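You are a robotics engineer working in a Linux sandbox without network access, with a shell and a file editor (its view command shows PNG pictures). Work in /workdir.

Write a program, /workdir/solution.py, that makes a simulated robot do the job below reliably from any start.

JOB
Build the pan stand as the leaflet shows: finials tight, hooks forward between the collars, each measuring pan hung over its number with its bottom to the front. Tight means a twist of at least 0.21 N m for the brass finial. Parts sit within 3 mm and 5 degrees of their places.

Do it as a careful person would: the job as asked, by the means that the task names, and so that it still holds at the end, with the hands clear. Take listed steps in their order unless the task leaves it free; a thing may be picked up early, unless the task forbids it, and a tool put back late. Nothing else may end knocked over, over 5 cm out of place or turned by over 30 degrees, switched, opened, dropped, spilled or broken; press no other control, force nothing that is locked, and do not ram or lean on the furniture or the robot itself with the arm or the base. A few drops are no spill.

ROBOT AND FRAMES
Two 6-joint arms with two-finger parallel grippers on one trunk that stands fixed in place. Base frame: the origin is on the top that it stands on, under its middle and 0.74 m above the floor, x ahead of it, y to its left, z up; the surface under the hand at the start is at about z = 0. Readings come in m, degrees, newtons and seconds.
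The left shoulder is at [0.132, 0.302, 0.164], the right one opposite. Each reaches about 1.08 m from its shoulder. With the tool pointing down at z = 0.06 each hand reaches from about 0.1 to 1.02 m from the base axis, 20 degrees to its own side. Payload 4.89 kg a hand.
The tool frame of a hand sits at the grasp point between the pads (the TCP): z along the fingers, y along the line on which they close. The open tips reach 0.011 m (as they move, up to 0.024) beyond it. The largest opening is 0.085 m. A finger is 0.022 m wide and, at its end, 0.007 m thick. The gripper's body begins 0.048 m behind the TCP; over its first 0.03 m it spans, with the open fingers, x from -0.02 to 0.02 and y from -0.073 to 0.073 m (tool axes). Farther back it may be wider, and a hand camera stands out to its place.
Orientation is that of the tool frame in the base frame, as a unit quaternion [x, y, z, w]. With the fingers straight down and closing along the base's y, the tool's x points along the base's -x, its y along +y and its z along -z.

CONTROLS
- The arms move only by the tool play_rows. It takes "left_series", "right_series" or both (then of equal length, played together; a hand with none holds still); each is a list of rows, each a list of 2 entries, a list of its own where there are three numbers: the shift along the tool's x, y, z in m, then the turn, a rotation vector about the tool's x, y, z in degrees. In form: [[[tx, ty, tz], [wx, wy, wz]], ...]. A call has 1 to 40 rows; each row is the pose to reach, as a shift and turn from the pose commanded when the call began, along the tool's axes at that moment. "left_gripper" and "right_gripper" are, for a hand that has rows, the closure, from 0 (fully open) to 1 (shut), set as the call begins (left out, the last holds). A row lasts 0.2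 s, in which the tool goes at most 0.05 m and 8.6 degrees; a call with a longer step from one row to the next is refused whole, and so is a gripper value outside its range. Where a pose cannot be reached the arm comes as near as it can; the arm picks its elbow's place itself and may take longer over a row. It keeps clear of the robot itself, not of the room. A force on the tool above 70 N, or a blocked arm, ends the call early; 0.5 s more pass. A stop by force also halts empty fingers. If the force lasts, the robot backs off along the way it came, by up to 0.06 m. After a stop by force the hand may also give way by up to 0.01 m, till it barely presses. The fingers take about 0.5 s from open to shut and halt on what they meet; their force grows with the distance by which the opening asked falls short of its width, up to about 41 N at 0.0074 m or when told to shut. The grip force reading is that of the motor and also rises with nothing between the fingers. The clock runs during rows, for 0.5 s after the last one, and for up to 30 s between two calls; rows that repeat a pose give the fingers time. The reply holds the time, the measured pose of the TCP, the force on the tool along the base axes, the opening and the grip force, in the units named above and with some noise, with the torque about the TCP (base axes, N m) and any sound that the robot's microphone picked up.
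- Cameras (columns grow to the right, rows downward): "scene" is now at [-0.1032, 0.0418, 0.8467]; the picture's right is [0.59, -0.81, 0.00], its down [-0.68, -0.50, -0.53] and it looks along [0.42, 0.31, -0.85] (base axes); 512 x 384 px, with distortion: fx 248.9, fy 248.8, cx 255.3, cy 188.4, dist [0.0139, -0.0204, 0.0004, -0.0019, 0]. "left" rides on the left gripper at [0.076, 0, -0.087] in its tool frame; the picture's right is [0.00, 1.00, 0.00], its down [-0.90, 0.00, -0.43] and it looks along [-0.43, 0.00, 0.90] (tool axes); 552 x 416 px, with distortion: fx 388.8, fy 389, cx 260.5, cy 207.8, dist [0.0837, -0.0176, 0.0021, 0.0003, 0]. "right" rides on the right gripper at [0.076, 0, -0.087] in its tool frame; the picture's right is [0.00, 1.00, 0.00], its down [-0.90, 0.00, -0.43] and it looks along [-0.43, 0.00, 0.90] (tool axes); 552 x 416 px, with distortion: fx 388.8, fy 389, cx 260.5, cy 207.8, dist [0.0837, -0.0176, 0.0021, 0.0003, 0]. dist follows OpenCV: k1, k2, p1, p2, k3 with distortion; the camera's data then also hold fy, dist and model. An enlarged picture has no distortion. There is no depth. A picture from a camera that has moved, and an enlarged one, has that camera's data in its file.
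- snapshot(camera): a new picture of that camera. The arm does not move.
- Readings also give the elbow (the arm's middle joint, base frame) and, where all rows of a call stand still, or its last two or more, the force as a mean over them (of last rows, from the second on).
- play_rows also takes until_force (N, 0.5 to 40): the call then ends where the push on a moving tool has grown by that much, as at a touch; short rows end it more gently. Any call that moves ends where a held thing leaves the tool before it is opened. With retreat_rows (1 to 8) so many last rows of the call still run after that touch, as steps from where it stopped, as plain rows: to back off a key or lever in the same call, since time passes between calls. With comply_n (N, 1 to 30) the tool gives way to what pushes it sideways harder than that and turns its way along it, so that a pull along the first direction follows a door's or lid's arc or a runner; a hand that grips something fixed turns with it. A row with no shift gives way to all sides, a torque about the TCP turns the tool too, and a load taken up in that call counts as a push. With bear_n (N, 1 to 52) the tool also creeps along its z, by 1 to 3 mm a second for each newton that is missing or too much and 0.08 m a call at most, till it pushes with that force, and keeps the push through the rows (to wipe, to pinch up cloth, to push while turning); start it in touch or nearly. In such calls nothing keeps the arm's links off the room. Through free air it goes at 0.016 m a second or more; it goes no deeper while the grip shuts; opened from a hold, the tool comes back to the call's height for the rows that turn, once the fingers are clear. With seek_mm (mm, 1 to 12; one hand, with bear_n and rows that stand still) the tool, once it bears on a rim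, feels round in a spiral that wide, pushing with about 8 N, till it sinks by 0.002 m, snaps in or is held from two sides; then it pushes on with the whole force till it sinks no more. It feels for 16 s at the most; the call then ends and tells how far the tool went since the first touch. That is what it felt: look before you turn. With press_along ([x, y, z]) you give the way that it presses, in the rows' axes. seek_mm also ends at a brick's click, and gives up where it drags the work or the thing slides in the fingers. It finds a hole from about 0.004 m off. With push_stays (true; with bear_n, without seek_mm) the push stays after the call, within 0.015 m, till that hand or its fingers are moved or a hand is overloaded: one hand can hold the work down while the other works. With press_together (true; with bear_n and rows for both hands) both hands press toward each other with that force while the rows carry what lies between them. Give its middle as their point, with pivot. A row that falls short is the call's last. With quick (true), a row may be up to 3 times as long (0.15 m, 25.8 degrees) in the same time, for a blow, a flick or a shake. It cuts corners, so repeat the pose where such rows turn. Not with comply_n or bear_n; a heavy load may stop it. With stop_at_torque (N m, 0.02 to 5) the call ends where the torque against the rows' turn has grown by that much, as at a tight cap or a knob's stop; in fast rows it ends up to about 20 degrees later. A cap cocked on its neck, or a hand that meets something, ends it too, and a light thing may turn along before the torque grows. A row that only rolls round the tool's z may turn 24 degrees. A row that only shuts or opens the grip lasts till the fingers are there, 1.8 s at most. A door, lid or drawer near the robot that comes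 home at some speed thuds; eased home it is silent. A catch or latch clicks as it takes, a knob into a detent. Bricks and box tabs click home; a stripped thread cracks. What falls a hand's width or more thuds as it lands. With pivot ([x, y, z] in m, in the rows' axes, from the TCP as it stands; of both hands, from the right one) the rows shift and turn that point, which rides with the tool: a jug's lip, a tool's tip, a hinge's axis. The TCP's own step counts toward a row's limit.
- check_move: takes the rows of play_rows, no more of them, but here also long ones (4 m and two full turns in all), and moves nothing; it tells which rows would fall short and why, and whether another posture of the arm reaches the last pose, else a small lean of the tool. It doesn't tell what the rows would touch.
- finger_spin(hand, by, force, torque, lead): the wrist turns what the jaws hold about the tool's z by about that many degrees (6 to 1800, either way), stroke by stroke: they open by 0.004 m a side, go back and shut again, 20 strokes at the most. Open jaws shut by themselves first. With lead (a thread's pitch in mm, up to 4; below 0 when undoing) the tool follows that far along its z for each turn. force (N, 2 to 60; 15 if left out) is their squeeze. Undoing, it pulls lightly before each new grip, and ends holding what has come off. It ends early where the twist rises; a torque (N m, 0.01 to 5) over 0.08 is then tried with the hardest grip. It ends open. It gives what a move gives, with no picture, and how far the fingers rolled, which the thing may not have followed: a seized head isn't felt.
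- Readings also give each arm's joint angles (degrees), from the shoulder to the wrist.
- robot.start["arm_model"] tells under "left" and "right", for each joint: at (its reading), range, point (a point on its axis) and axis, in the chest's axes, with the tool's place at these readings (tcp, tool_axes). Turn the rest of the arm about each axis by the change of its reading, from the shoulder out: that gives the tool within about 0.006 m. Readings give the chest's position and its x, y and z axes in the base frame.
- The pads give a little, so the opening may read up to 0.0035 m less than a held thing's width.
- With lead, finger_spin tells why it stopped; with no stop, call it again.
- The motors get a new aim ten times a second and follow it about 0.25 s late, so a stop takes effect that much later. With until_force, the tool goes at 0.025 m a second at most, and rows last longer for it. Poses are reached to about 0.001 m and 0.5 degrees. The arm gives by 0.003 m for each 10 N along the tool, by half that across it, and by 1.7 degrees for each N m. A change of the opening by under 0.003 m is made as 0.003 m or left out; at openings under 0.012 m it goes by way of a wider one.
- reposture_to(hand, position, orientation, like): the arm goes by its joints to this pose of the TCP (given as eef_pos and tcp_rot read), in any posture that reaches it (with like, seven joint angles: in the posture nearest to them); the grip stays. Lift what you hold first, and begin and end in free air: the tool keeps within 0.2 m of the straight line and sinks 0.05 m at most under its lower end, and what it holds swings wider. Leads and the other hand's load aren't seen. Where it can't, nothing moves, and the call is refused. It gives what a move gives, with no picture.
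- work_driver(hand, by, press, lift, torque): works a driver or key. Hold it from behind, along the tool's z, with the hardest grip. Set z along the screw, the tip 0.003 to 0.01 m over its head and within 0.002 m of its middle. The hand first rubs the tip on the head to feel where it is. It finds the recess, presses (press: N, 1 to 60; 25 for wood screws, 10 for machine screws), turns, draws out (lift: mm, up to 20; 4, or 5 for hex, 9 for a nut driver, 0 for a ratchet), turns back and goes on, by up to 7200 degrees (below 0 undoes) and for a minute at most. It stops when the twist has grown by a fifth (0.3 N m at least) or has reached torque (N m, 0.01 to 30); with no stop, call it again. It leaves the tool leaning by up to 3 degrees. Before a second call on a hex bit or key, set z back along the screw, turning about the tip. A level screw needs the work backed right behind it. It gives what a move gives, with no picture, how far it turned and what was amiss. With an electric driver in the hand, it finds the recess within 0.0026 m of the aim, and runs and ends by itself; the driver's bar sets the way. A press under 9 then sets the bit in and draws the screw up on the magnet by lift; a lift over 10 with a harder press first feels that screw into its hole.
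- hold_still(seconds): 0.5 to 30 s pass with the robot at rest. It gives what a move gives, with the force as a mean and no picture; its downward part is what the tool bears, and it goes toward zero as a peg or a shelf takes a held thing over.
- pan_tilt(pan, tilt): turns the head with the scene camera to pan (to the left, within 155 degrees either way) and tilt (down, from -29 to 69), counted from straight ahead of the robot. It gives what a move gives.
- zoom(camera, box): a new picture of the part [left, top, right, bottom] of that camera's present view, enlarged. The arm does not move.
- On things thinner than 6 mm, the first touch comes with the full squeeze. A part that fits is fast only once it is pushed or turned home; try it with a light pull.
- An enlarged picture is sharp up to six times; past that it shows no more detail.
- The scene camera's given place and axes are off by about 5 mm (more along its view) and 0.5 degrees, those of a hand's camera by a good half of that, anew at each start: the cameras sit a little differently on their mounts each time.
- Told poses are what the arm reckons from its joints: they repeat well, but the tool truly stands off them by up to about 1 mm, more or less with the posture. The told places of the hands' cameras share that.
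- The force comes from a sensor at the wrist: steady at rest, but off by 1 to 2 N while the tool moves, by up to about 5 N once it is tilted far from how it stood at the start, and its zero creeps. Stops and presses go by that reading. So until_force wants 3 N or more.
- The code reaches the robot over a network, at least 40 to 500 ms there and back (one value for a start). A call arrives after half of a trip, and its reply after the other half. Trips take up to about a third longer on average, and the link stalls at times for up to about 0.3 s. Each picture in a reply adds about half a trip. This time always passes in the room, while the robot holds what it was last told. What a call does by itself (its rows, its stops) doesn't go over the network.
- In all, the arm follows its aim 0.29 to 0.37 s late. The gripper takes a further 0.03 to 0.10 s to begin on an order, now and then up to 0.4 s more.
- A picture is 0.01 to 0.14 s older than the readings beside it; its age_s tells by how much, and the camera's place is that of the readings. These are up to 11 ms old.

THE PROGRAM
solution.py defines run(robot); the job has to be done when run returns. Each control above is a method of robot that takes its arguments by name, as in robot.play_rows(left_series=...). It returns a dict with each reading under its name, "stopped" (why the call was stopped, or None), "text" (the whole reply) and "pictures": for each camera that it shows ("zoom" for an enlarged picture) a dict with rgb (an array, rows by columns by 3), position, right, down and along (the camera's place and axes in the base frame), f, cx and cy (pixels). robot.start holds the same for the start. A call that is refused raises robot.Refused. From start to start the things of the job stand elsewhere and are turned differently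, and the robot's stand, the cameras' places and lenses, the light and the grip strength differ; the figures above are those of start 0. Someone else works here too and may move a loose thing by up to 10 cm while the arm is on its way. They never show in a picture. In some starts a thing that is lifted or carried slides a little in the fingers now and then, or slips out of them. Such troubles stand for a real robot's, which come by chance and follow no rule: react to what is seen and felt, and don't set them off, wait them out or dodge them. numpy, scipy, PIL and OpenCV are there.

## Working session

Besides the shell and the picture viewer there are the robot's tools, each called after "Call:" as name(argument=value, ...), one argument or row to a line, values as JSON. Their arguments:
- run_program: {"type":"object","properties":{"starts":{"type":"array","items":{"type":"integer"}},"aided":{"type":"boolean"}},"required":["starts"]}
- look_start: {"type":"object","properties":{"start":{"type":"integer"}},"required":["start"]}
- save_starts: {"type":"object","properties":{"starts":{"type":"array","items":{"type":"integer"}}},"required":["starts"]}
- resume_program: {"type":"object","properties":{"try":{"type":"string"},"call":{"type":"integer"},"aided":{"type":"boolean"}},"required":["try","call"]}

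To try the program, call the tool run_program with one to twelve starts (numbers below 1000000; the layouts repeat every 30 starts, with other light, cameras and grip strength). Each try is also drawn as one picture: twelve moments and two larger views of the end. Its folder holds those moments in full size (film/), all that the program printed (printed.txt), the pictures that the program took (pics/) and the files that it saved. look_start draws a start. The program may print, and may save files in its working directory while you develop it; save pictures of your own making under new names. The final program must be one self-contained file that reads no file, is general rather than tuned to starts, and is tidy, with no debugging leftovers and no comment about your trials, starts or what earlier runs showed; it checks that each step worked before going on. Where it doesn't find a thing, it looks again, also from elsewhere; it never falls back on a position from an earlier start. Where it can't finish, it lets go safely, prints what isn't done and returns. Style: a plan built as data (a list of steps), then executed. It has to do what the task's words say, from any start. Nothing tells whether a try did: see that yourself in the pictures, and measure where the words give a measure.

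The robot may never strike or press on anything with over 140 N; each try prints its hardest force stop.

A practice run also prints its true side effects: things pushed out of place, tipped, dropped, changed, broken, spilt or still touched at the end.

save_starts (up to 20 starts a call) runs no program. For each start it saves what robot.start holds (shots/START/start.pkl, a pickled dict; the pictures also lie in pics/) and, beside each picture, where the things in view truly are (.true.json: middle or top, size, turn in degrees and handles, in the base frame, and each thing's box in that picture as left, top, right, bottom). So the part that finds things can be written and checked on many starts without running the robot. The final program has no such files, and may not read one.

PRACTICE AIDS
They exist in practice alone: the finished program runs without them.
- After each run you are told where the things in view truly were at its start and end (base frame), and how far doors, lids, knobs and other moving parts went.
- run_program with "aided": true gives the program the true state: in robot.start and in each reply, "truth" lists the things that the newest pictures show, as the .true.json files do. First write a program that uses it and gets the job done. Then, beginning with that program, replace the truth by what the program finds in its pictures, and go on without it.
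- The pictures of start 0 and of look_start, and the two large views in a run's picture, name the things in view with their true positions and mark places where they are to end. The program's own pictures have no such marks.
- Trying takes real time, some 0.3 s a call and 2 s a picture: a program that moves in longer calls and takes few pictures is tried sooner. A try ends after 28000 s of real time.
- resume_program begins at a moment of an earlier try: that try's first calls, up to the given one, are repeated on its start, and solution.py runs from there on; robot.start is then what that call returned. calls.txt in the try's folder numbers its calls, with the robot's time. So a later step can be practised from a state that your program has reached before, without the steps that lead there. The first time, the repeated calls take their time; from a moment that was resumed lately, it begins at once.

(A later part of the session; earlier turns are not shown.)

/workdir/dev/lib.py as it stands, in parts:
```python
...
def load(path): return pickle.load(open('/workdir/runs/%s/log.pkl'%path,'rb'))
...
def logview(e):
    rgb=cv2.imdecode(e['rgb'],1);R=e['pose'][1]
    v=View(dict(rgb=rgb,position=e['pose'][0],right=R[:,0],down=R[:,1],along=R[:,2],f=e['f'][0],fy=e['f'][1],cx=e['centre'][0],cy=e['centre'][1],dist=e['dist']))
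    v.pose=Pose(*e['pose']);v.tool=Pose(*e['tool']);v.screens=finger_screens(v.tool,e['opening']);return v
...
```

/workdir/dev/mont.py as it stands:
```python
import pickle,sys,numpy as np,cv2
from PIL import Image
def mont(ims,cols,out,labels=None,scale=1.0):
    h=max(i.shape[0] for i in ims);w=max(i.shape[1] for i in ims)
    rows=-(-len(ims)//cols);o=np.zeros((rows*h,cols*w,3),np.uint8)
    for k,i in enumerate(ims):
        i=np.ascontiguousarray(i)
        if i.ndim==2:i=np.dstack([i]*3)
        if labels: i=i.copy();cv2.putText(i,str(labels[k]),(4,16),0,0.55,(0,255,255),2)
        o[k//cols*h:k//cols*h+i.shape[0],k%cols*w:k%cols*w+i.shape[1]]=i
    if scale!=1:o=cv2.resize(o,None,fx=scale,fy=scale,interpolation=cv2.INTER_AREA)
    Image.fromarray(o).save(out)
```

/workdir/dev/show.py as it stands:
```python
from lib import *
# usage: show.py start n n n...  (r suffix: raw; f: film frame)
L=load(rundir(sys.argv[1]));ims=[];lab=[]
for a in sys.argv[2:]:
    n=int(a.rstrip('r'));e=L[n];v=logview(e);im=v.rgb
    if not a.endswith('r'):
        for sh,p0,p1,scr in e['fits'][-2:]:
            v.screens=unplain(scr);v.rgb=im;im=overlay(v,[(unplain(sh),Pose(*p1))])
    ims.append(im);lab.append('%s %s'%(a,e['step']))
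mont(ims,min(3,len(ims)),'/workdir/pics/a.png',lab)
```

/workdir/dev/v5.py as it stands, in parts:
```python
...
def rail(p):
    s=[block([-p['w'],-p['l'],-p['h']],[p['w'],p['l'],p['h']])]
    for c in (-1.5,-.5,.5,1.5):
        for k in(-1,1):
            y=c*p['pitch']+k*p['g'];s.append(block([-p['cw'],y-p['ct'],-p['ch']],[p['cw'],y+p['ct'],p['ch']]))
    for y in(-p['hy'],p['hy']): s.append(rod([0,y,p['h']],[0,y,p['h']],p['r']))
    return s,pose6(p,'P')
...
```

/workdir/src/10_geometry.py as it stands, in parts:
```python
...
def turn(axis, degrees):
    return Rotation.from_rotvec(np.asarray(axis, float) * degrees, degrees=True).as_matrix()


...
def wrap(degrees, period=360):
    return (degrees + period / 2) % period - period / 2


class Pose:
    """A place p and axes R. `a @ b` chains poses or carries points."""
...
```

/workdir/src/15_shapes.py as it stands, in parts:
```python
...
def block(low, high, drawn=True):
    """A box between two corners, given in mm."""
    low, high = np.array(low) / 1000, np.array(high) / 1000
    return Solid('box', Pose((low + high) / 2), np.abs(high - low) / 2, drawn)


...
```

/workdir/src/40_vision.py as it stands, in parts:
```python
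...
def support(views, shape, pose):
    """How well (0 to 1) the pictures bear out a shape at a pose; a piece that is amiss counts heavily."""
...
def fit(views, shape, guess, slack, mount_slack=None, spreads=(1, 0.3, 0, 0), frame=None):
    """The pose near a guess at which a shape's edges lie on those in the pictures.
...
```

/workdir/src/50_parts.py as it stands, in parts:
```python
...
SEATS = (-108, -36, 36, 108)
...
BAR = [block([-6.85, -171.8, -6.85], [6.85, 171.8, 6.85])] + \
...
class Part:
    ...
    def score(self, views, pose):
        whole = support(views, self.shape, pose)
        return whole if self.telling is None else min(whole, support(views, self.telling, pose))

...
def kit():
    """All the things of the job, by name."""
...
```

Call:
run_program(
  starts=[5,17,23,28,95,107,113,118,1,2],
  aided=true,
)

```text
start 5: the program ran to its end; ended at 634 s after 347 calls; force stops 0; side effects: none; picture: runs/044_start5/film.png
truly, at the start (base frame, m): limestone foot middle [0.286, 0.417, 0.024], turned 94.0 degrees; square brass post middle [0.297, 0.023, 0.123], turned 95.0 degrees; square brass post middle [0.289, 0.122, 0.123], turned 95.0 degrees; collared brass rail middle [0.418, 0.451, 0.009], turned 90.0 degrees; saddle hook middle [0.413, 0.01, 0.049], turned 95.0 degrees; saddle hook middle [0.409, 0.058, 0.049], turned 95.0 degrees; saddle hook middle [0.405, 0.106, 0.049], turned 95.0 degrees; saddle hook middle [0.401, 0.154, 0.049], turned 95.0 degrees; tiny measuring pan middle [0.298, 0.7, 0.024], turned -90.0 degrees; small measuring pan middle [0.456, 0.8, 0.026], turned -90.0 degrees; medium measuring pan middle [0.298, 0.8, 0.028], turned -90.0 degrees; large measuring pan middle [0.456, 0.7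, 0.029], turned -90.0 degrees; brass finial middle [0.492, 0.039, 0.027], turned 95.0 degrees; brass finial middle [0.483, 0.138, 0.027], turned 95.0 degrees; hook board middle [0.393, 0.081, 0.037], turned 95.0 degrees; rail board middle [0.47, 0.42, 0.009], turned 90.0 degrees
truly, at the end (base frame, m): limestone foot middle [0.358, 0.417, 0.024], turned 92.0 degrees; square brass post middle [0.352, 0.577, 0.132], turned 92.0 degrees; square brass post middle [0.364, 0.257, 0.132], turned 92.0 degrees; collared brass rail middle [0.358, 0.418, 0.228], turned 92.0 degrees; saddle hook middle [0.413, 0.01, 0.049], turned 95.0 degrees; saddle hook middle [0.409, 0.058, 0.049], turned 95.0 degrees; tiny measuring pan middle [0.298, 0.7, 0.024], turned -90.0 degrees; small measuring pan middle [0.456, 0.8, 0.026], turned -90.0 degrees; medium measuring pan middle [0.298, 0.8, 0.028], turned -90.0 degrees; large measuring pan middle [0.456, 0.7, 0.029], turned -90.0 degrees; brass finial middle [0.492, 0.039, 0.027], turned 95.0 degrees; brass finial middle [0.483, 0.139, 0.027], turned 95.0 degrees; pan board middle [0.375, 0.75, 0.006], turned 90.0 degrees; rail board middle [0.47, 0.42, 0.009], turned 90.0 degrees; pan stand leaflet middle [0.03, 0.729, 0.133], turned 104.0 degrees
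solution.py:1533: UserWarning: Gimbal lock detected. Setting third angle to zero since it is not possible to uniquely determine all angles.
  return lambda: action(part, *plan)
rail |    refit post 2 [112, 113] 0.77  [-0.1  0.   0. ] mm [ 0.1  -0.01  0.01] deg
END clock 634 real 498 calls 347 pics 114

start 17: the program ran to its end; ended at 351 s after 197 calls; force stops 0; side effects: none; picture: runs/044_start17/film.png
truly, at the start (base frame, m): limestone foot middle [0.287, 0.462, 0.024], turned 94.0 degrees; square brass post middle [0.294, 0.076, 0.123], turned 93.0 degrees; square brass post middle [0.288, 0.176, 0.123], turned 93.0 degrees; collared brass rail middle [0.532, 0.468, 0.009], turned 88.0 degrees; saddle hook middle [0.409, 0.061, 0.049], turned 93.0 degrees; saddle hook middle [0.407, 0.108, 0.049], turned 93.0 degrees; saddle hook middle [0.404, 0.156, 0.049], turned 93.0 degrees; saddle hook middle [0.401, 0.204, 0.049], turned 93.0 degrees; tiny measuring pan middle [0.299, 0.761, 0.024], turned -89.0 degrees; small measuring pan middle [0.455, 0.865, 0.026], turned -89.0 degrees; medium measuring pan middle [0.297, 0.861, 0.028], turned -89.0 degrees; large measuring pan middle [0.457, 0.765, 0.029], turned -89.0 degrees; brass finial middle [0.477, 0.072, 0.027], turned -11.0 degrees; brass finial middle [0.483, 0.187, 0.027], turned 93.0 degrees; hook board middle [0.391, 0.132, 0.037], turned 93.0 degrees; pan board middle [0.375, 0.813, 0.006], turned 91.0 degrees
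truly, at the end (base frame, m): limestone foot middle [0.344, 0.468, 0.024], turned 98.0 degrees; square brass post middle [0.322, 0.626, 0.132], turned 98.0 degrees; square brass post middle [0.366, 0.309, 0.132], turned 98.0 degrees; collared brass rail middle [0.349, 0.47, 0.228], turned 96.0 degrees; saddle hook middle [0.409, 0.061, 0.049], turned 93.0 degrees; saddle hook middle [0.407, 0.108, 0.049], turned 93.0 degrees; saddle hook middle [0.404, 0.156, 0.049], turned 93.0 degrees; saddle hook middle [0.401, 0.204, 0.049], turned 93.0 degrees; tiny measuring pan middle [0.299, 0.761, 0.024], turned -89.0 degrees; small measuring pan middle [0.455, 0.865, 0.026], turned -89.0 degrees; medium measuring pan middle [0.297, 0.861, 0.028], turned -89.0 degrees; large measuring pan middle [0.457, 0.765, 0.029], turned -89.0 degrees; brass finial middle [0.477, 0.072, 0.027], turned -11.0 degrees; brass finial middle [0.483, 0.187, 0.027], turned 93.0 degrees; pan board middle [0.375, 0.813, 0.006], turned 91.0 degrees; rail board middle [0.47, 0.463, 0.009], turned 90.0 degrees
rail |    refit post 2 [67, 68] 0.74  [0.3 0.  0. ] mm [ 1.75 -0.    0.18] deg
END clock 350 real 286 calls 197 pics 69

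start 23: the program ran to its end; ended at 764 s after 393 calls; force stops 0; side effects: none; picture: runs/044_start23/film.png
truly, at the start (base frame, m): limestone foot middle [0.279, 0.406, 0.024], turned 88.0 degrees; square brass post middle [0.287, 0.022, 0.123], turned 84.0 degrees; square brass post middle [0.298, 0.121, 0.123], turned 84.0 degrees; collared brass rail middle [0.533, 0.454, 0.009], turned -91.0 degrees; saddle hook middle [0.399, -0.012, 0.049], turned 84.0 degrees; saddle hook middle [0.404, 0.035, 0.049], turned 84.0 degrees; saddle hook middle [0.409, 0.083, 0.049], turned 84.0 degrees; saddle hook middle [0.414, 0.131, 0.049], turned 84.0 degrees; large measuring pan middle [0.463, 0.72, 0.029], turned -86.0 degrees; brass finial middle [0.46, -0.005, 0.027], turned -133.0 degrees; brass finial middle [0.492, 0.1, 0.027], turned 84.0 degrees; hook board middle [0.392, 0.061, 0.037], turned 84.0 degrees; rail board middle [0.479, 0.417, 0.009], turned 90.0 degrees; pan board middle [0.379, 0.764, 0.006], turned 94.0 degrees
truly, at the end (base frame, m): limestone foot middle [0.342, 0.406, 0.024], turned 93.0 degrees; square brass post middle [0.335, 0.566, 0.132], turned -87.0 degrees; square brass post middle [0.35, 0.247, 0.132], turned 93.0 degrees; collared brass rail middle [0.347, 0.408, 0.228], turned -89.0 degrees; saddle hook middle [0.399, -0.012, 0.049], turned 84.0 degrees; saddle hook middle [0.406, 0.055, 0.049], turned 81.0 degrees; saddle hook middle [0.409, 0.083, 0.049], turned 84.0 degrees; saddle hook middle [0.414, 0.131, 0.049], turned 84.0 degrees; tiny measuring pan middle [0.305, 0.709, 0.024], turned -86.0 degrees; small measuring pan middle [0.457, 0.82, 0.026], turned -86.0 degrees; medium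 measuring pan middle [0.299, 0.809, 0.028], turned -86.0 degrees; large measuring pan middle [0.463, 0.72, 0.029], turned -86.0 degrees; brass finial middle [0.46, -0.005, 0.027], turned -133.0 degrees; brass finial middle [0.492, 0.1, 0.027], turned 84.0 degrees; rail board middle [0.479, 0.418, 0.009], turned 90.0 degrees; pan board middle [0.379, 0.764, 0.006], turned 94.0 degrees
solution.py:1533: UserWarning: Gimbal lock detected. Setting third angle to zero since it is not possible to uniquely determine all angles.
  return lambda: action(part, *plan)
rail |    refit post 2 [126, 127] 0.73  [-0.  0.  0.] mm [0.01 0.06 0.02] deg
END clock 763 real 574 calls 393 pics 128

start 28: the program ran to its end; ended at 569 s after 283 calls; force stops 0; side effects: none; picture: runs/044_start28/film.png
truly, at the start (base frame, m): limestone foot middle [0.306, 0.424, 0.024], turned 74.0 degrees; square brass post middle [0.297, 0.014, 0.123], turned 95.0 degrees; square brass post middle [0.289, 0.114, 0.123], turned 95.0 degrees; collared brass rail middle [0.531, 0.471, 0.009], turned 93.0 degrees; saddle hook middle [0.413, 0.002, 0.049], turned 95.0 degrees; saddle hook middle [0.409, 0.05, 0.049], turned 95.0 degrees; saddle hook middle [0.405, 0.097, 0.049], turned 95.0 degrees; saddle hook middle [0.401, 0.145, 0.049], turned 95.0 degrees; small measuring pan middle [0.458, 0.808, 0.026], turned -91.0 degrees; large measuring pan middle [0.456, 0.708, 0.029], turned -91.0 degrees; brass finial middle [0.491, 0.03, 0.027], turned 95.0 degrees; brass finial middle [0.483, 0.13, 0.027], turned 95.0 degrees; hook board middle [0.393, 0.072, 0.037], turned 95.0 degrees; rail board middle [0.47, 0.42, 0.009], turned 90.0 degrees; pan board middle [0.376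, 0.76, 0.006], turned 89.0 degrees
truly, at the end (base frame, m): limestone foot middle [0.348, 0.401, 0.024], turned 87.0 degrees; square brass post middle [0.358, 0.561, 0.132], turned 87.0 degrees; square brass post middle [0.339, 0.242, 0.132], turned 87.0 degrees; collared brass rail middle [0.349, 0.401, 0.228], turned 87.0 degrees; saddle hook middle [0.413, 0.002, 0.049], turned 95.0 degrees; saddle hook middle [0.409, 0.05, 0.049], turned 95.0 degrees; saddle hook middle [0.405, 0.097, 0.049], turned 95.0 degrees; saddle hook middle [0.401, 0.145, 0.049], turned 95.0 degrees; tiny measuring pan middle [0.298, 0.712, 0.024], turned -91.0 degrees; small measuring pan middle [0.458, 0.808, 0.026], turned -91.0 degrees; medium measuring pan middle [0.3, 0.812, 0.028], turned -91.0 degrees; large measuring pan middle [0.456, 0.708, 0.029], turned -91.0 degrees; brass finial middle [0.491, 0.03, 0.027], turned 95.0 degrees; brass finial middle [0.483, 0.13, 0.027], turned 95.0 degrees; rail board middle [0.47, 0.42, 0.009], turned 90.0 degrees; pan board middle [0.376, 0.76, 0.006], turned 89.0 degrees
rail |    refit post 2 [69, 70] 0.78  [-0. -0.  0.] mm [0.16 0.04 0.07] deg
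END clock 568 real 428 calls 283 pics 71

start 95: the program ran to its end; ended at 459 s after 257 calls; force stops 0; side effects: none; picture: runs/044_start95/film.png
truly, at the start (base frame, m): limestone foot middle [0.286, 0.417, 0.024], turned 94.0 degrees; square brass post middle [0.297, 0.022, 0.123], turned 95.0 degrees; square brass post middle [0.289, 0.122, 0.123], turned 95.0 degrees; collared brass rail middle [0.418, 0.451, 0.009], turned 90.0 degrees; saddle hook middle [0.413, 0.01, 0.049], turned 95.0 degrees; saddle hook middle [0.409, 0.058, 0.049], turned 95.0 degrees; saddle hook middle [0.405, 0.106, 0.049], turned 95.0 degrees; saddle hook middle [0.401, 0.154, 0.049], turned 95.0 degrees; tiny measuring pan middle [0.298, 0.7, 0.024], turned -90.0 degrees; small measuring pan middle [0.456, 0.8, 0.026], turned -90.0 degrees; large measuring pan middle [0.456, 0.7, 0.029], turned -90.0 degrees; brass finial middle [0.492, 0.039, 0.027], turned 95.0 degrees; brass finial middle [0.483, 0.138, 0.027], turned 95.0 degrees; rail board middle [0.47, 0.42, 0.009], turned 90.0 degrees; hook board middle [0.393, 0.081, 0.037], turned 95.0 degrees; pan board middle [0.375, 0.75, 0.006], turned 90.0 degrees
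truly, at the end (base frame, m): limestone foot middle [0.342, 0.417, 0.024], turned 94.0 degrees; square brass post middle [0.33, 0.576, 0.132], turned 95.0 degrees; square brass post middle [0.355, 0.257, 0.132], turned 94.0 degrees; collared brass rail middle [0.347, 0.418, 0.228], turned 92.0 degrees; saddle hook middle [0.413, 0.01, 0.049], turned 95.0 degrees; tiny measuring pan middle [0.298, 0.7, 0.024], turned -90.0 degrees; small measuring pan middle [0.456, 0.8, 0.026], turned -90.0 degrees; medium measuring pan middle [0.298, 0.8, 0.028], turned -90.0 degrees; large measuring pan middle [0.456, 0.7, 0.029], turned -90.0 degrees; brass finial middle [0.492, 0.039, 0.027], turned 95.0 degrees; brass finial middle [0.483, 0.138, 0.027], turned 95.0 degrees; pan board middle [0.375, 0.75, 0.006], turned 90.0 degrees; rail board middle [0.47, 0.42, 0.009], turned 90.0 degrees; pan stand leaflet middle [0.031, 0.729, 0.133], turned 104.0 degrees
solution.py:1533: UserWarning: Gimbal lock detected. Setting third angle to zero since it is not possible to uniquely determine all angles.
  return lambda: action(part, *plan)
rail |    refit post 2 [81, 82] 0.69  [0. 0. 0.] mm [0.46 0.09 0.25] deg
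END clock 458 real 347 calls 257 pics 83

start 107: the program ran to its end; ended at 616 s after 315 calls; force stops 0; side effects: none; picture: runs/044_start107/film.png
truly, at the start (base frame, m): limestone foot middle [0.287, 0.462, 0.024], turned 94.0 degrees; square brass post middle [0.294, 0.076, 0.123], turned 93.0 degrees; square brass post middle [0.288, 0.176, 0.123], turned 93.0 degrees; collared brass rail middle [0.532, 0.468, 0.009], turned 88.0 degrees; saddle hook middle [0.409, 0.061, 0.049], turned 93.0 degrees; saddle hook middle [0.407, 0.108, 0.049], turned 93.0 degrees; saddle hook middle [0.404, 0.156, 0.049], turned 93.0 degrees; saddle hook middle [0.401, 0.204, 0.049], turned 93.0 degrees; tiny measuring pan middle [0.299, 0.761, 0.024], turned -89.0 degrees; small measuring pan middle [0.455, 0.865, 0.026], turned -89.0 degrees; medium measuring pan middle [0.297, 0.861, 0.028], turned -89.0 degrees; large measuring pan middle [0.457, 0.765, 0.029], turned -89.0 degrees; brass finial middle [0.477, 0.072, 0.027], turned -11.0 degrees; brass finial middle [0.483, 0.187, 0.027], turned 93.0 degrees; hook board middle [0.391, 0.132, 0.037], turned 93.0 degrees; pan board middle [0.375, 0.813, 0.006], turned 91.0 degrees
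truly, at the end (base frame, m): limestone foot middle [0.342, 0.468, 0.024], turned 96.0 degrees; square brass post middle [0.324, 0.627, 0.132], turned 96.0 degrees; square brass post middle [0.359, 0.309, 0.132], turned 96.0 degrees; collared brass rail middle [0.342, 0.467, 0.228], turned -84.0 degrees; saddle hook middle [0.409, 0.061, 0.049], turned 93.0 degrees; saddle hook middle [0.407, 0.108, 0.049], turned 93.0 degrees; saddle hook middle [0.404, 0.156, 0.049], turned 93.0 degrees; saddle hook middle [0.401, 0.204, 0.049], turned 93.0 degrees; tiny measuring pan middle [0.299, 0.761, 0.024], turned -89.0 degrees; small measuring pan middle [0.455, 0.865, 0.026], turned -89.0 degrees; medium measuring pan middle [0.297, 0.861, 0.028], turned -89.0 degrees; large measuring pan middle [0.457, 0.765, 0.029], turned -89.0 degrees; brass finial middle [0.477, 0.072, 0.027], turned -11.0 degrees; brass finial middle [0.483, 0.187, 0.027], turned 93.0 degrees; pan board middle [0.375, 0.813, 0.006], turned 91.0 degrees; rail board middle [0.47, 0.463, 0.009], turned 90.0 degrees
solution.py:1533: UserWarning: Gimbal lock detected. Setting third angle to zero since it is not possible to uniquely determine all angles.
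  return lambda: action(part, *plan)
rail |    refit post 2 [97, 98] 0.69  [ 0. -0.  0.] mm [-0.04  0.1   0.08] deg
END clock 615 real 465 calls 315 pics 99

start 113: the program ran to its end; ended at 337 s after 183 calls; force stops 0; side effects: none; picture: runs/044_start113/film.png
truly, at the start (base frame, m): limestone foot middle [0.279, 0.406, 0.024], turned 88.0 degrees; square brass post middle [0.287, 0.022, 0.123], turned 84.0 degrees; square brass post middle [0.298, 0.121, 0.123], turned 84.0 degrees; collared brass rail middle [0.533, 0.453, 0.009], turned -91.0 degrees; saddle hook middle [0.399, -0.013, 0.049], turned 84.0 degrees; saddle hook middle [0.404, 0.035, 0.049], turned 84.0 degrees; saddle hook middle [0.409, 0.083, 0.049], turned 84.0 degrees; saddle hook middle [0.414, 0.131, 0.049], turned 84.0 degrees; tiny measuring pan middle [0.306, 0.709, 0.024], turned -86.0 degrees; small measuring pan middle [0.457, 0.819, 0.026], turned -86.0 degrees; medium measuring pan middle [0.299, 0.809, 0.028], turned -86.0 degrees; large measuring pan middle [0.463, 0.72, 0.029], turned -86.0 degrees; brass finial middle [0.46, -0.005, 0.027], turned -133.0 degrees; brass finial middle [0.492, 0.1, 0.027], turned 84.0 degrees; hook board middle [0.392, 0.061, 0.037], turned 84.0 degrees; rail board middle [0.479, 0.417, 0.009], turned 90.0 degrees
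truly, at the end (base frame, m): limestone foot middle [0.35, 0.406, 0.024], turned 90.0 degrees; square brass post middle [0.351, 0.566, 0.132], turned 90.0 degrees; square brass post middle [0.349, 0.246, 0.132], turned 90.0 degrees; collared brass rail middle [0.35, 0.407, 0.228], turned -90.0 degrees; saddle hook middle [0.399, -0.012, 0.049], turned 84.0 degrees; saddle hook middle [0.404, 0.035, 0.049], turned 84.0 degrees; saddle hook middle [0.409, 0.083, 0.049], turned 84.0 degrees; saddle hook middle [0.414, 0.131, 0.049], turned 84.0 degrees; tiny measuring pan middle [0.306, 0.709, 0.024], turned -86.0 degrees; small measuring pan middle [0.457, 0.819, 0.026], turned -86.0 degrees; medium measuring pan middle [0.299, 0.809, 0.028], turned -86.0 degrees; large measuring pan middle [0.463, 0.72, 0.029], turned -86.0 degrees; brass finial middle [0.46, -0.005, 0.027], turned -133.0 degrees; brass finial middle [0.492, 0.1, 0.027], turned 84.0 degrees; rail board middle [0.479, 0.417, 0.009], turned 90.0 degrees; pan board middle [0.379, 0.764, 0.006], turned 94.0 degrees
rail |    refit post 2 [68, 69] 0.77  [-0.1  0.   0. ] mm [-0.21  0.09 -0.12] deg
END clock 336 real 278 calls 183 pics 70

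start 118: the program ran to its end; ended at 402 s after 185 calls; force stops 0; side effects: none; picture: runs/044_start118/film.png
truly, at the start (base frame, m): limestone foot middle [0.306, 0.424, 0.024], turned 74.0 degrees; square brass post middle [0.297, 0.014, 0.123], turned 95.0 degrees; square brass post middle [0.289, 0.114, 0.123], turned 95.0 degrees; collared brass rail middle [0.531, 0.471, 0.009], turned 93.0 degrees; saddle hook middle [0.413, 0.002, 0.049], turned 95.0 degrees; saddle hook middle [0.409, 0.05, 0.049], turned 95.0 degrees; saddle hook middle [0.405, 0.097, 0.049], turned 95.0 degrees; saddle hook middle [0.401, 0.145, 0.049], turned 95.0 degrees; tiny measuring pan middle [0.298, 0.712, 0.024], turned -91.0 degrees; small measuring pan middle [0.458, 0.808, 0.026], turned -91.0 degrees; medium measuring pan middle [0.3, 0.812, 0.028], turned -91.0 degrees; large measuring pan middle [0.456, 0.708, 0.029], turned -91.0 degrees; brass finial middle [0.491, 0.03, 0.027], turned 95.0 degrees; brass finial middle [0.483, 0.13, 0.027], turned 95.0 degrees; hook board middle [0.393, 0.072, 0.037], turned 95.0 degrees; pan board middle [0.376, 0.76, 0.006], turned 89.0 degrees
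truly, at the end (base frame, m): limestone foot middle [0.356, 0.395, 0.024], turned 87.0 degrees; square brass post middle [0.365, 0.555, 0.132], turned 87.0 degrees; square brass post middle [0.347, 0.236, 0.132], turned 87.0 degrees; collared brass rail middle [0.356, 0.395, 0.228], turned 87.0 degrees; saddle hook middle [0.413, 0.002, 0.049], turned 95.0 degrees; saddle hook middle [0.409, 0.049, 0.049], turned 95.0 degrees; saddle hook middle [0.405, 0.097, 0.049], turned 95.0 degrees; saddle hook middle [0.401, 0.145, 0.049], turned 95.0 degrees; tiny measuring pan middle [0.298, 0.712, 0.024], turned -91.0 degrees; small measuring pan middle [0.458, 0.808, 0.026], turned -91.0 degrees; medium measuring pan middle [0.3, 0.812, 0.028], turned -91.0 degrees; large measuring pan middle [0.456, 0.708, 0.029], turned -91.0 degrees; brass finial middle [0.492, 0.03, 0.027], turned 95.0 degrees; brass finial middle [0.483, 0.13, 0.027], turned 95.0 degrees; rail board middle [0.47, 0.42, 0.009], turned 90.0 degrees; pan board middle [0.376, 0.76, 0.006], turned 89.0 degrees
rail |    refit post 2 [67, 68] 0.60  [ 0.1 -0.   0. ] mm [0.22 0.07 0.15] deg
END clock 401 real 310 calls 185 pics 69

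start 1: the program ran to its end; ended at 422 s after 209 calls; force stops 0; side effects: none; picture: runs/044_start1/film.png
truly, at the start (base frame, m): limestone foot middle [0.29, 0.423, 0.024], turned 90.0 degrees; square brass post middle [0.285, 0.035, 0.123], turned 90.0 degrees; square brass post middle [0.285, 0.135, 0.123], turned 90.0 degrees; collared brass rail middle [0.463, 0.393, 0.026], turned 76.0 degrees; saddle hook middle [0.399, 0.013, 0.049], turned 90.0 degrees; saddle hook middle [0.399, 0.061, 0.049], turned 90.0 degrees; saddle hook middle [0.399, 0.109, 0.049], turned 90.0 degrees; saddle hook middle [0.399, 0.157, 0.049], turned 90.0 degrees; tiny measuring pan middle [0.298, 0.7, 0.024], turned -90.0 degrees; small measuring pan middle [0.456, 0.8, 0.026], turned -90.0 degrees; medium measuring pan middle [0.298, 0.8, 0.028], turned -90.0 degrees; large measuring pan middle [0.456, 0.7, 0.029], turned -90.0 degrees; brass finial middle [0.48, 0.035, 0.027], turned 90.0 degrees; brass finial middle [0.479, 0.146, 0.027], turned -44.0 degrees; rail board middle [0.478, 0.425, 0.009], turned 90.0 degrees; hook board middle [0.385, 0.085, 0.037], turned 90.0 degrees
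truly, at the end (base frame, m): limestone foot middle [0.347, 0.423, 0.024], turned 94.0 degrees; square brass post middle [0.337, 0.582, 0.132], turned 93.0 degrees; square brass post middle [0.357, 0.263, 0.132], turned 94.0 degrees; collared brass rail middle [0.348, 0.423, 0.228], turned 94.0 degrees; saddle hook middle [0.399, 0.013, 0.049], turned 90.0 degrees; saddle hook middle [0.399, 0.061, 0.049], turned 90.0 degrees; saddle hook middle [0.399, 0.109, 0.049], turned 90.0 degrees; saddle hook middle [0.399, 0.157, 0.049], turned 90.0 degrees; tiny measuring pan middle [0.298, 0.7, 0.024], turned -90.0 degrees; small measuring pan middle [0.456, 0.8, 0.026], turned -90.0 degrees; medium measuring pan middle [0.298, 0.8, 0.028], turned -90.0 degrees; large measuring pan middle [0.456, 0.7, 0.029], turned -90.0 degrees; brass finial middle [0.48, 0.035, 0.027], turned 90.0 degrees; brass finial middle [0.479, 0.146, 0.027], turned -44.0 degrees; pan board middle [0.375, 0.75, 0.006], turned 90.0 degrees; rail board middle [0.478, 0.425, 0.009], turned 90.0 degrees
rail |    refit post 2 [81, 82] 0.76  [-0.1  0.   0. ] mm [0.19 0.03 0.16] deg
END clock 421 real 331 calls 209 pics 83

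start 2: the program ran to its end; ended at 363 s after 182 calls; force stops 0; side effects: none; picture: runs/044_start2/film.png
truly, at the start (base frame, m): limestone foot middle [0.281, 0.524, 0.024], turned 97.0 degrees; square brass post middle [0.287, 0.134, 0.123], turned 90.0 degrees; square brass post middle [0.286, 0.234, 0.123], turned 90.0 degrees; collared brass rail middle [0.47, 0.52, 0.025], turned 90.0 degrees; saddle hook middle [0.401, 0.112, 0.049], turned 90.0 degrees; saddle hook middle [0.401, 0.16, 0.049], turned 90.0 degrees; saddle hook middle [0.401, 0.208, 0.049], turned 90.0 degrees; saddle hook middle [0.4, 0.256, 0.049], turned 90.0 degrees; tiny measuring pan middle [0.298, 0.8, 0.024], turned -90.0 degrees; small measuring pan middle [0.456, 0.9, 0.026], turned -90.0 degrees; medium measuring pan middle [0.298, 0.9, 0.028], turned -90.0 degrees; large measuring pan middle [0.456, 0.8, 0.029], turned -90.0 degrees; brass finial middle [0.493, 0.146, 0.027], turned 14.0 degrees; brass finial middle [0.481, 0.235, 0.027], turned 90.0 degrees; pan board middle [0.375, 0.85, 0.006], turned 90.0 degrees; hook board middle [0.386, 0.184, 0.037], turned 90.0 degrees
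truly, at the end (base frame, m): limestone foot middle [0.33, 0.524, 0.024], turned 98.0 degrees; square brass post middle [0.307, 0.683, 0.132], turned 98.0 degrees; square brass post middle [0.353, 0.365, 0.132], turned 98.0 degrees; collared brass rail middle [0.33, 0.524, 0.228], turned 98.0 degrees; saddle hook middle [0.401, 0.113, 0.049], turned 90.0 degrees; tiny measuring pan middle [0.298, 0.8, 0.024], turned -90.0 degrees; small measuring pan middle [0.456, 0.9, 0.026], turned -90.0 degrees; medium measuring pan middle [0.298, 0.9, 0.028], turned -90.0 degrees; large measuring pan middle [0.456, 0.8, 0.029], turned -90.0 degrees; brass finial middle [0.493, 0.146, 0.027], turned 14.0 degrees; brass finial middle [0.481, 0.235, 0.027], turned 90.0 degrees; pan board middle [0.375, 0.85, 0.006], turned 90.0 degrees; rail board middle [0.47, 0.52, 0.009], turned 90.0 degrees; pan stand leaflet middle [0.03, 0.807, 0.133], turned 99.0 degrees
rail |    refit post 2 [67, 68] 0.76  [-0.1  0.   0. ] mm [ 0.2   0.04 -0.21] deg
END clock 362 real 295 calls 182 pics 69
```

```bash
cd /workdir/dev; cat > r2.py <<'E'
from lib import *
for run in sys.argv[1:]:
    L=load(run);rail=kit()['rail'];print('--',run)
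    for n,e in enumerate(L):
        if e['step']!='rail' or e['held']!='rail': continue
        v=logview(e);held=v.tool@Pose(*e['grip']);T=[t for t in e['truth'] if 'brass rail' in t['name']]
        p=fit([v],BAR,held,(3,0.4,1.5,0.3,1.5,0.3),frame=v.tool@Pose(0.018*Z,turn(Y,-36)))
        y=held.R[:,1];tr=''
        if T: t=T[0];tr='true-belief %s yaw %.1f tilt %s'%(np.round((t['centre']-held.p)*1000,1),wrap(t['yaw']-np.degrees(np.arctan2(y[1],y[0])),180),t['tilt'])
        q=p.R[:,1]
        print(n,'z%.0f'%(held.p[2]*1000),'fit-belief %.2f'%rail.score([v],p),np.round((p.p-held.p)*1000,1),'yaw %.1f pitch %.1f'%(wrap(np.degrees(np.arctan2(q[1],q[0])-np.arctan2(y[1],y[0])),180),np.degrees(q[2]*np.sign(q[1]))),'|',tr)
E
python3 r2.py 044_start{5,17,23,28,95,107,113,118,1,2}; for s in 5 17 23 28 95 107 113 118; do echo $s $(grep -c peck ../runs/044_start$s/notes.txt) $(grep -c SLIP ../runs/044_start$s/notes.txt); done
```

```text
-- 044_start5
74 z24 fit-belief 0.60 [ 0.1  0.  -0.4] yaw 0.1 pitch -1.9 | true-belief [0.1 1.  1.1] yaw 0.3 tilt 90
75 z74 fit-belief 0.62 [ 0.1  0.  -0.4] yaw 0.0 pitch -2.1 | true-belief [-0.   1.3  0.7] yaw 0.3 tilt 90
96 z7 fit-belief 0.68 [-0.2  2.   2.1] yaw 0.1 pitch 1.3 | true-belief [-0.5  1.8  1.8] yaw 0.2 tilt 90
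105 z24 fit-belief 0.59 [ 0.1  0.4 -0.8] yaw -0.3 pitch -2.1 | true-belief [-0.2  1.7  0.7] yaw -0.2 tilt 90
106 z73 fit-belief 0.65 [ 0.1  0.3 -0.8] yaw -0.2 pitch -2.1 | true-belief [-0.5  1.7  0.7] yaw -0.2 tilt 90
107 z278 fit-belief 0.66 [-0.9  0.4 -0.4] yaw 1.5 pitch -0.1 | true-belief [ 0.6  1.7 -0. ] yaw -0.0 tilt 0
108 z273 fit-belief 0.67 [-0.7  0.5 -0.4] yaw 0.9 pitch -0.1 | true-belief [ 1.2  1.9 -0.3] yaw -0.0 tilt 0
-- 044_start17
60 z8 fit-belief 0.74 [ 0.1 -0.6 -0.8] yaw 0.1 pitch -1.5 | true-belief [-0.   0.1  1. ] yaw -0.3 tilt 90
61 z58 fit-belief 0.77 [ 0.  -0.6 -0.9] yaw 0.0 pitch -1.9 | true-belief [-0.   0.4  1.1] yaw -0.3 tilt 90
62 z279 fit-belief 0.68 [-1.2 -0.9 -0.3] yaw 2.2 pitch 0.1 | true-belief [0.8 0.6 0.1] yaw 0.2 tilt 180
63 z274 fit-belief 0.69 [-1.2 -0.9 -0.3] yaw 2.2 pitch 0.1 | true-belief [1.  0.2 0.4] yaw 0.2 tilt 180
-- 044_start23
106 z11 fit-belief 0.59 [-0.6  1.4 -1.9] yaw 0.2 pitch 0.8 | true-belief [-0.5  0.6 -2.3] yaw 0.6 tilt 90
119 z24 fit-belief 0.58 [ 0.5 -0.5 -0.5] yaw 0.1 pitch -1.6 | true-belief [0.2 0.5 1.2] yaw 0.3 tilt 91
120 z73 fit-belief 0.64 [ 0.5 -0.5 -0.6] yaw 0.1 pitch -1.9 | true-belief [-0.1  0.5  0.7] yaw 0.1 tilt 91
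121 z279 fit-belief 0.59 [-0.6 -0.5 -0.4] yaw 1.9 pitch 0.1 | true-belief [0.8 0.5 0.2] yaw 0.2 tilt 179
122 z273 fit-belief 0.60 [-0.6 -0.5 -0.4] yaw 1.9 pitch 0.1 | true-belief [ 1.   0.8 -0.3] yaw 0.2 tilt 179
-- 044_start28
62 z8 fit-belief 0.60 [ 0.3 -0.1 -0.2] yaw 0.1 pitch -0.1 | true-belief [ 0.1 -0.4  1.1] yaw 0.2 tilt 90
63 z58 fit-belief 0.59 [ 0.2 -0.1 -0.2] yaw 0.1 pitch -0.3 | true-belief [ 0.1 -0.4  1.4] yaw 0.1 tilt 90
64 z278 fit-belief 0.57 [-0.7 -0.1 -0.7] yaw 0.4 pitch -0.1 | true-belief [ 0.5 -1.2  0.1] yaw -0.4 tilt 180
65 z273 fit-belief 0.58 [-0.7 -0.1 -0.7] yaw 0.4 pitch -0.2 | true-belief [ 0.6 -1.  -0.3] yaw -0.4 tilt 180
-- 044_start95
74 z23 fit-belief 0.44 [-0.1 -1.  -0.3] yaw -0.1 pitch -1.3 | true-belief [-0.3  0.5  1.8] yaw 0.0 tilt 90
75 z73 fit-belief 0.47 [-0.1 -1.  -0.4] yaw -0.1 pitch -1.6 | true-belief [0.5 0.1 2.4] yaw 0.0 tilt 90
76 z278 fit-belief 0.61 [-0.9 -1.4 -0.1] yaw 2.5 pitch 0.1 | true-belief [ 2.2  0.  -0. ] yaw -0.2 tilt 0
77 z273 fit-belief 0.58 [-0.9 -1.4 -0.1] yaw 2.4 pitch 0.1 | true-belief [2.3 0.2 0.1] yaw -0.2 tilt 0
-- 044_start107
81 z9 fit-belief 0.65 [-0.2 -1.2  0.5] yaw -0.2 pitch -1.3 | true-belief [ 0.  -0.2  0.2] yaw -0.2 tilt 90
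90 z24 fit-belief 0.62 [ 0.  -0.  -0.3] yaw -0.1 pitch 1.3 | true-belief [ 0.5 -1.   1. ] yaw 0.4 tilt 90
91 z74 fit-belief 0.67 [ 0.  -0.  -0.2] yaw -0.1 pitch 1.3 | true-belief [-0.4 -0.8  1.4] yaw 0.4 tilt 90
92 z278 fit-belief 0.68 [-0.  -0.2 -0. ] yaw -0.9 pitch 0.1 | true-belief [ 1.2 -1.4 -0.1] yaw -0.2 tilt 0
93 z273 fit-belief 0.67 [ 0.  -0.2 -0. ] yaw -0.9 pitch 0.1 | true-belief [ 1.7 -1.  -0.2] yaw -0.2 tilt 0
-- 044_start113
61 z11 fit-belief 0.58 [ 0.1  0.7 -2.2] yaw 0.2 pitch -0.3 | true-belief [-0.2  2.1 -2.2] yaw 0.3 tilt 90
62 z61 fit-belief 0.58 [ 0.1  0.7 -2. ] yaw 0.2 pitch -0.5 | true-belief [-0.2  2.2 -2.3] yaw 0.2 tilt 90
63 z279 fit-belief 0.49 [-0.8  0.4 -0.1] yaw 0.7 pitch 0.1 | true-belief [-2.1  1.5  0.2] yaw 0.2 tilt 180
64 z274 fit-belief 0.58 [-1.7  0.6 -0.2] yaw 0.3 pitch 0.0 | true-belief [-1.7  2.  -0.6] yaw 0.2 tilt 180
-- 044_start118
60 z7 fit-belief 0.70 [-0.1  0.3 -0.1] yaw -0.0 pitch 0.0 | true-belief [ 0.4 -0.8  1.8] yaw -0.1 tilt 90
61 z57 fit-belief 0.65 [ 0.1  0.4 -0.2] yaw -0.1 pitch -0.1 | true-belief [ 0.3 -1.4  2.1] yaw -0.1 tilt 90
62 z278 fit-belief 0.55 [-0.4  0.3 -0.3] yaw 0.3 pitch -0.3 | true-belief [ 1.1 -0.8  0.8] yaw 0.3 tilt 180
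63 z273 fit-belief 0.58 [-0.4  0.3 -0.3] yaw 0.3 pitch -0.3 | true-belief [ 1.1 -0.6  0.6] yaw 0.3 tilt 180
-- 044_start1
74 z25 fit-belief 0.57 [ 0.2 -0.  -1. ] yaw -0.2 pitch -1.2 | true-belief [-1.2  0.3  0.2] yaw -0.1 tilt 1
75 z74 fit-belief 0.59 [ 0.1 -0.  -1.1] yaw -0.2 pitch -1.3 | true-belief [-0.7  0.3 -0. ] yaw -0.1 tilt 1
76 z279 fit-belief 0.70 [ 0.2  0.  -1.1] yaw -0.1 pitch -1.4 | true-belief [-0.   1.2  0.1] yaw -0.4 tilt 0
77 z274 fit-belief 0.66 [ 0.2  0.  -1.1] yaw -0.1 pitch -1.3 | true-belief [0.3 1.3 0.2] yaw -0.4 tilt 0
-- 044_start2
60 z24 fit-belief 0.66 [-0.2 -0.2 -0.4] yaw -0.1 pitch 1.6 | true-belief [ 0.3 -1.2  0.8] yaw -0.3 tilt 0
61 z74 fit-belief 0.71 [-0.2 -0.2 -0.4] yaw -0.1 pitch 1.6 | true-belief [ 0.5 -0.9  0.2] yaw -0.3 tilt 0
62 z278 fit-belief 0.73 [-0.2 -0.3 -0.2] yaw -0.2 pitch 0.8 | true-belief [-0.1 -1.6  0.2] yaw 0.1 tilt 1
63 z273 fit-belief 0.73 [-0.1 -0.4 -0.1] yaw -0.1 pitch 0.7 | true-belief [ 0.3 -1.7  0.7] yaw 0.1 tilt 1
5 17 1
17 6 0
23 11 0
28 32 0
95 11 0
107 20 0
113 2 0
118 4 0
```

```bash
cd /workdir/dev; cat > r3.py <<'E'
from lib import *
def bar(w,c,t=1.7,drawn=True,h=None):
    h=h or w
    return [block([-w,-171.8,-h],[w,171.8,h],drawn=drawn)]+[block([-c,y+d-t,-c],[c,y+d+t,c]) for y in SEATS for d in (-10.5,10.5)]
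D=[]
for run in ['044_start%d'%s for s in (5,17,23,28,95,107,113,118,1,2)]:
    L=load(run)
    for n,e in enumerate(L):
        if e['step']!='rail' or e['held']!='rail': continue
        T=[t for t in e['truth'] if 'brass rail' in t['name']]
        v=logview(e);held=v.tool@Pose(*e['grip'])
        if held.p[2]>0.2 and L[n-1]['held'] and L[n-1]['tool'][0][2]>0.2: v.twin=logview(L[n-1])
        elif held.p[2]>0.2 or held.p[2]<0.04: continue
        if T: D.append((run,n,v,held,np.array(T[0]['centre'])))
for name,shape in (('now',bar(6.85,8.75)),('collars',bar(7,8.75,drawn=False)),('w6.7',bar(6.7,8.75)),('c8.6',bar(7,8.6,drawn=False)),('c8.6 w6.7',bar(6.7,8.6)),('c8.9',bar(7,8.9,drawn=False))):
  for rot in (1.5,0):
    E=[]
    for run,n,v,held,true in D:
        p=fit([v],shape,held,(3,0.4,1.5,0.3,rot,0.3),frame=v.tool@Pose(0.018*Z,turn(Y,-36)))
        d=(p.p-true)*1000;k=np.argmax(np.abs(held.R.T@v.tool.R[:,2])*[1,0,1]);ax=held.R[:,k]*np.sign(held.R[:,k]@v.tool.R[:,2])
        al=held.R[:,1]*np.sign(held.R[:,1]@v.tool.R[:,0])
        r=Rotation.from_matrix(p.R@held.R.T).as_rotvec(degrees=True)@v.tool.R[:,1]
        E.append((d@ax,d@al,r,support([v],shape,p)))
    E=np.array(E);print(name,rot,'mean',E.mean(0).round(2),'sd',E.std(0).round(2),'max',np.abs(E).max(0).round(1))
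E
python3 r3.py; python3 show.py 044_start17 60r 63r 65r 66r 67r 68r
```

```text
now 1.5 mean [ 1.47 -1.08 -1.13  0.62] sd [0.88 0.38 0.83 0.07] max [3.3 1.7 2.5 0.8]
now 0 mean [ 1.26 -0.85 -0.    0.6 ] sd [0.69 0.43 0.   0.06] max [2.3 1.7 0.  0.7]
collars 1.5 mean [ 1.17 -1.   -0.68  0.58] sd [0.99 0.41 0.68 0.08] max [3.2 1.9 2.2 0.7]
collars 0 mean [ 1.14 -0.84  0.    0.57] sd [0.64 0.43 0.   0.07] max [2.1 1.7 0.  0.7]
w6.7 1.5 mean [ 1.24 -0.95 -0.63  0.63] sd [0.82 0.42 0.63 0.07] max [3.1 1.8 2.1 0.8]
w6.7 0 mean [ 1.21 -0.84 -0.    0.62] sd [0.69 0.43 0.   0.06] max [2.2 1.7 0.  0.7]
c8.6 1.5 mean [ 0.85 -0.92 -0.5   0.6 ] sd [1.09 0.5  0.63 0.08] max [2.8 1.9 1.7 0.7]
c8.6 0 mean [ 0.73 -0.77 -0.    0.58] sd [0.76 0.52 0.   0.07] max [1.9 1.7 0.  0.7]
c8.6 w6.7 1.5 mean [ 1.02 -0.9  -0.56  0.63] sd [0.88 0.45 0.65 0.06] max [3.  1.8 2.2 0.7]
c8.6 w6.7 0 mean [ 0.83 -0.75  0.    0.62] sd [0.8  0.51 0.   0.06] max [2.1 1.7 0.  0.7]
c8.9 1.5 mean [ 1.53 -1.07 -0.81  0.55] sd [0.8  0.38 0.75 0.08] max [3.4 1.8 2.3 0.7]
c8.9 0 mean [ 1.43 -0.89 -0.    0.54] sd [0.62 0.43 0.   0.08] max [2.4 1.7 0.  0.7]
```

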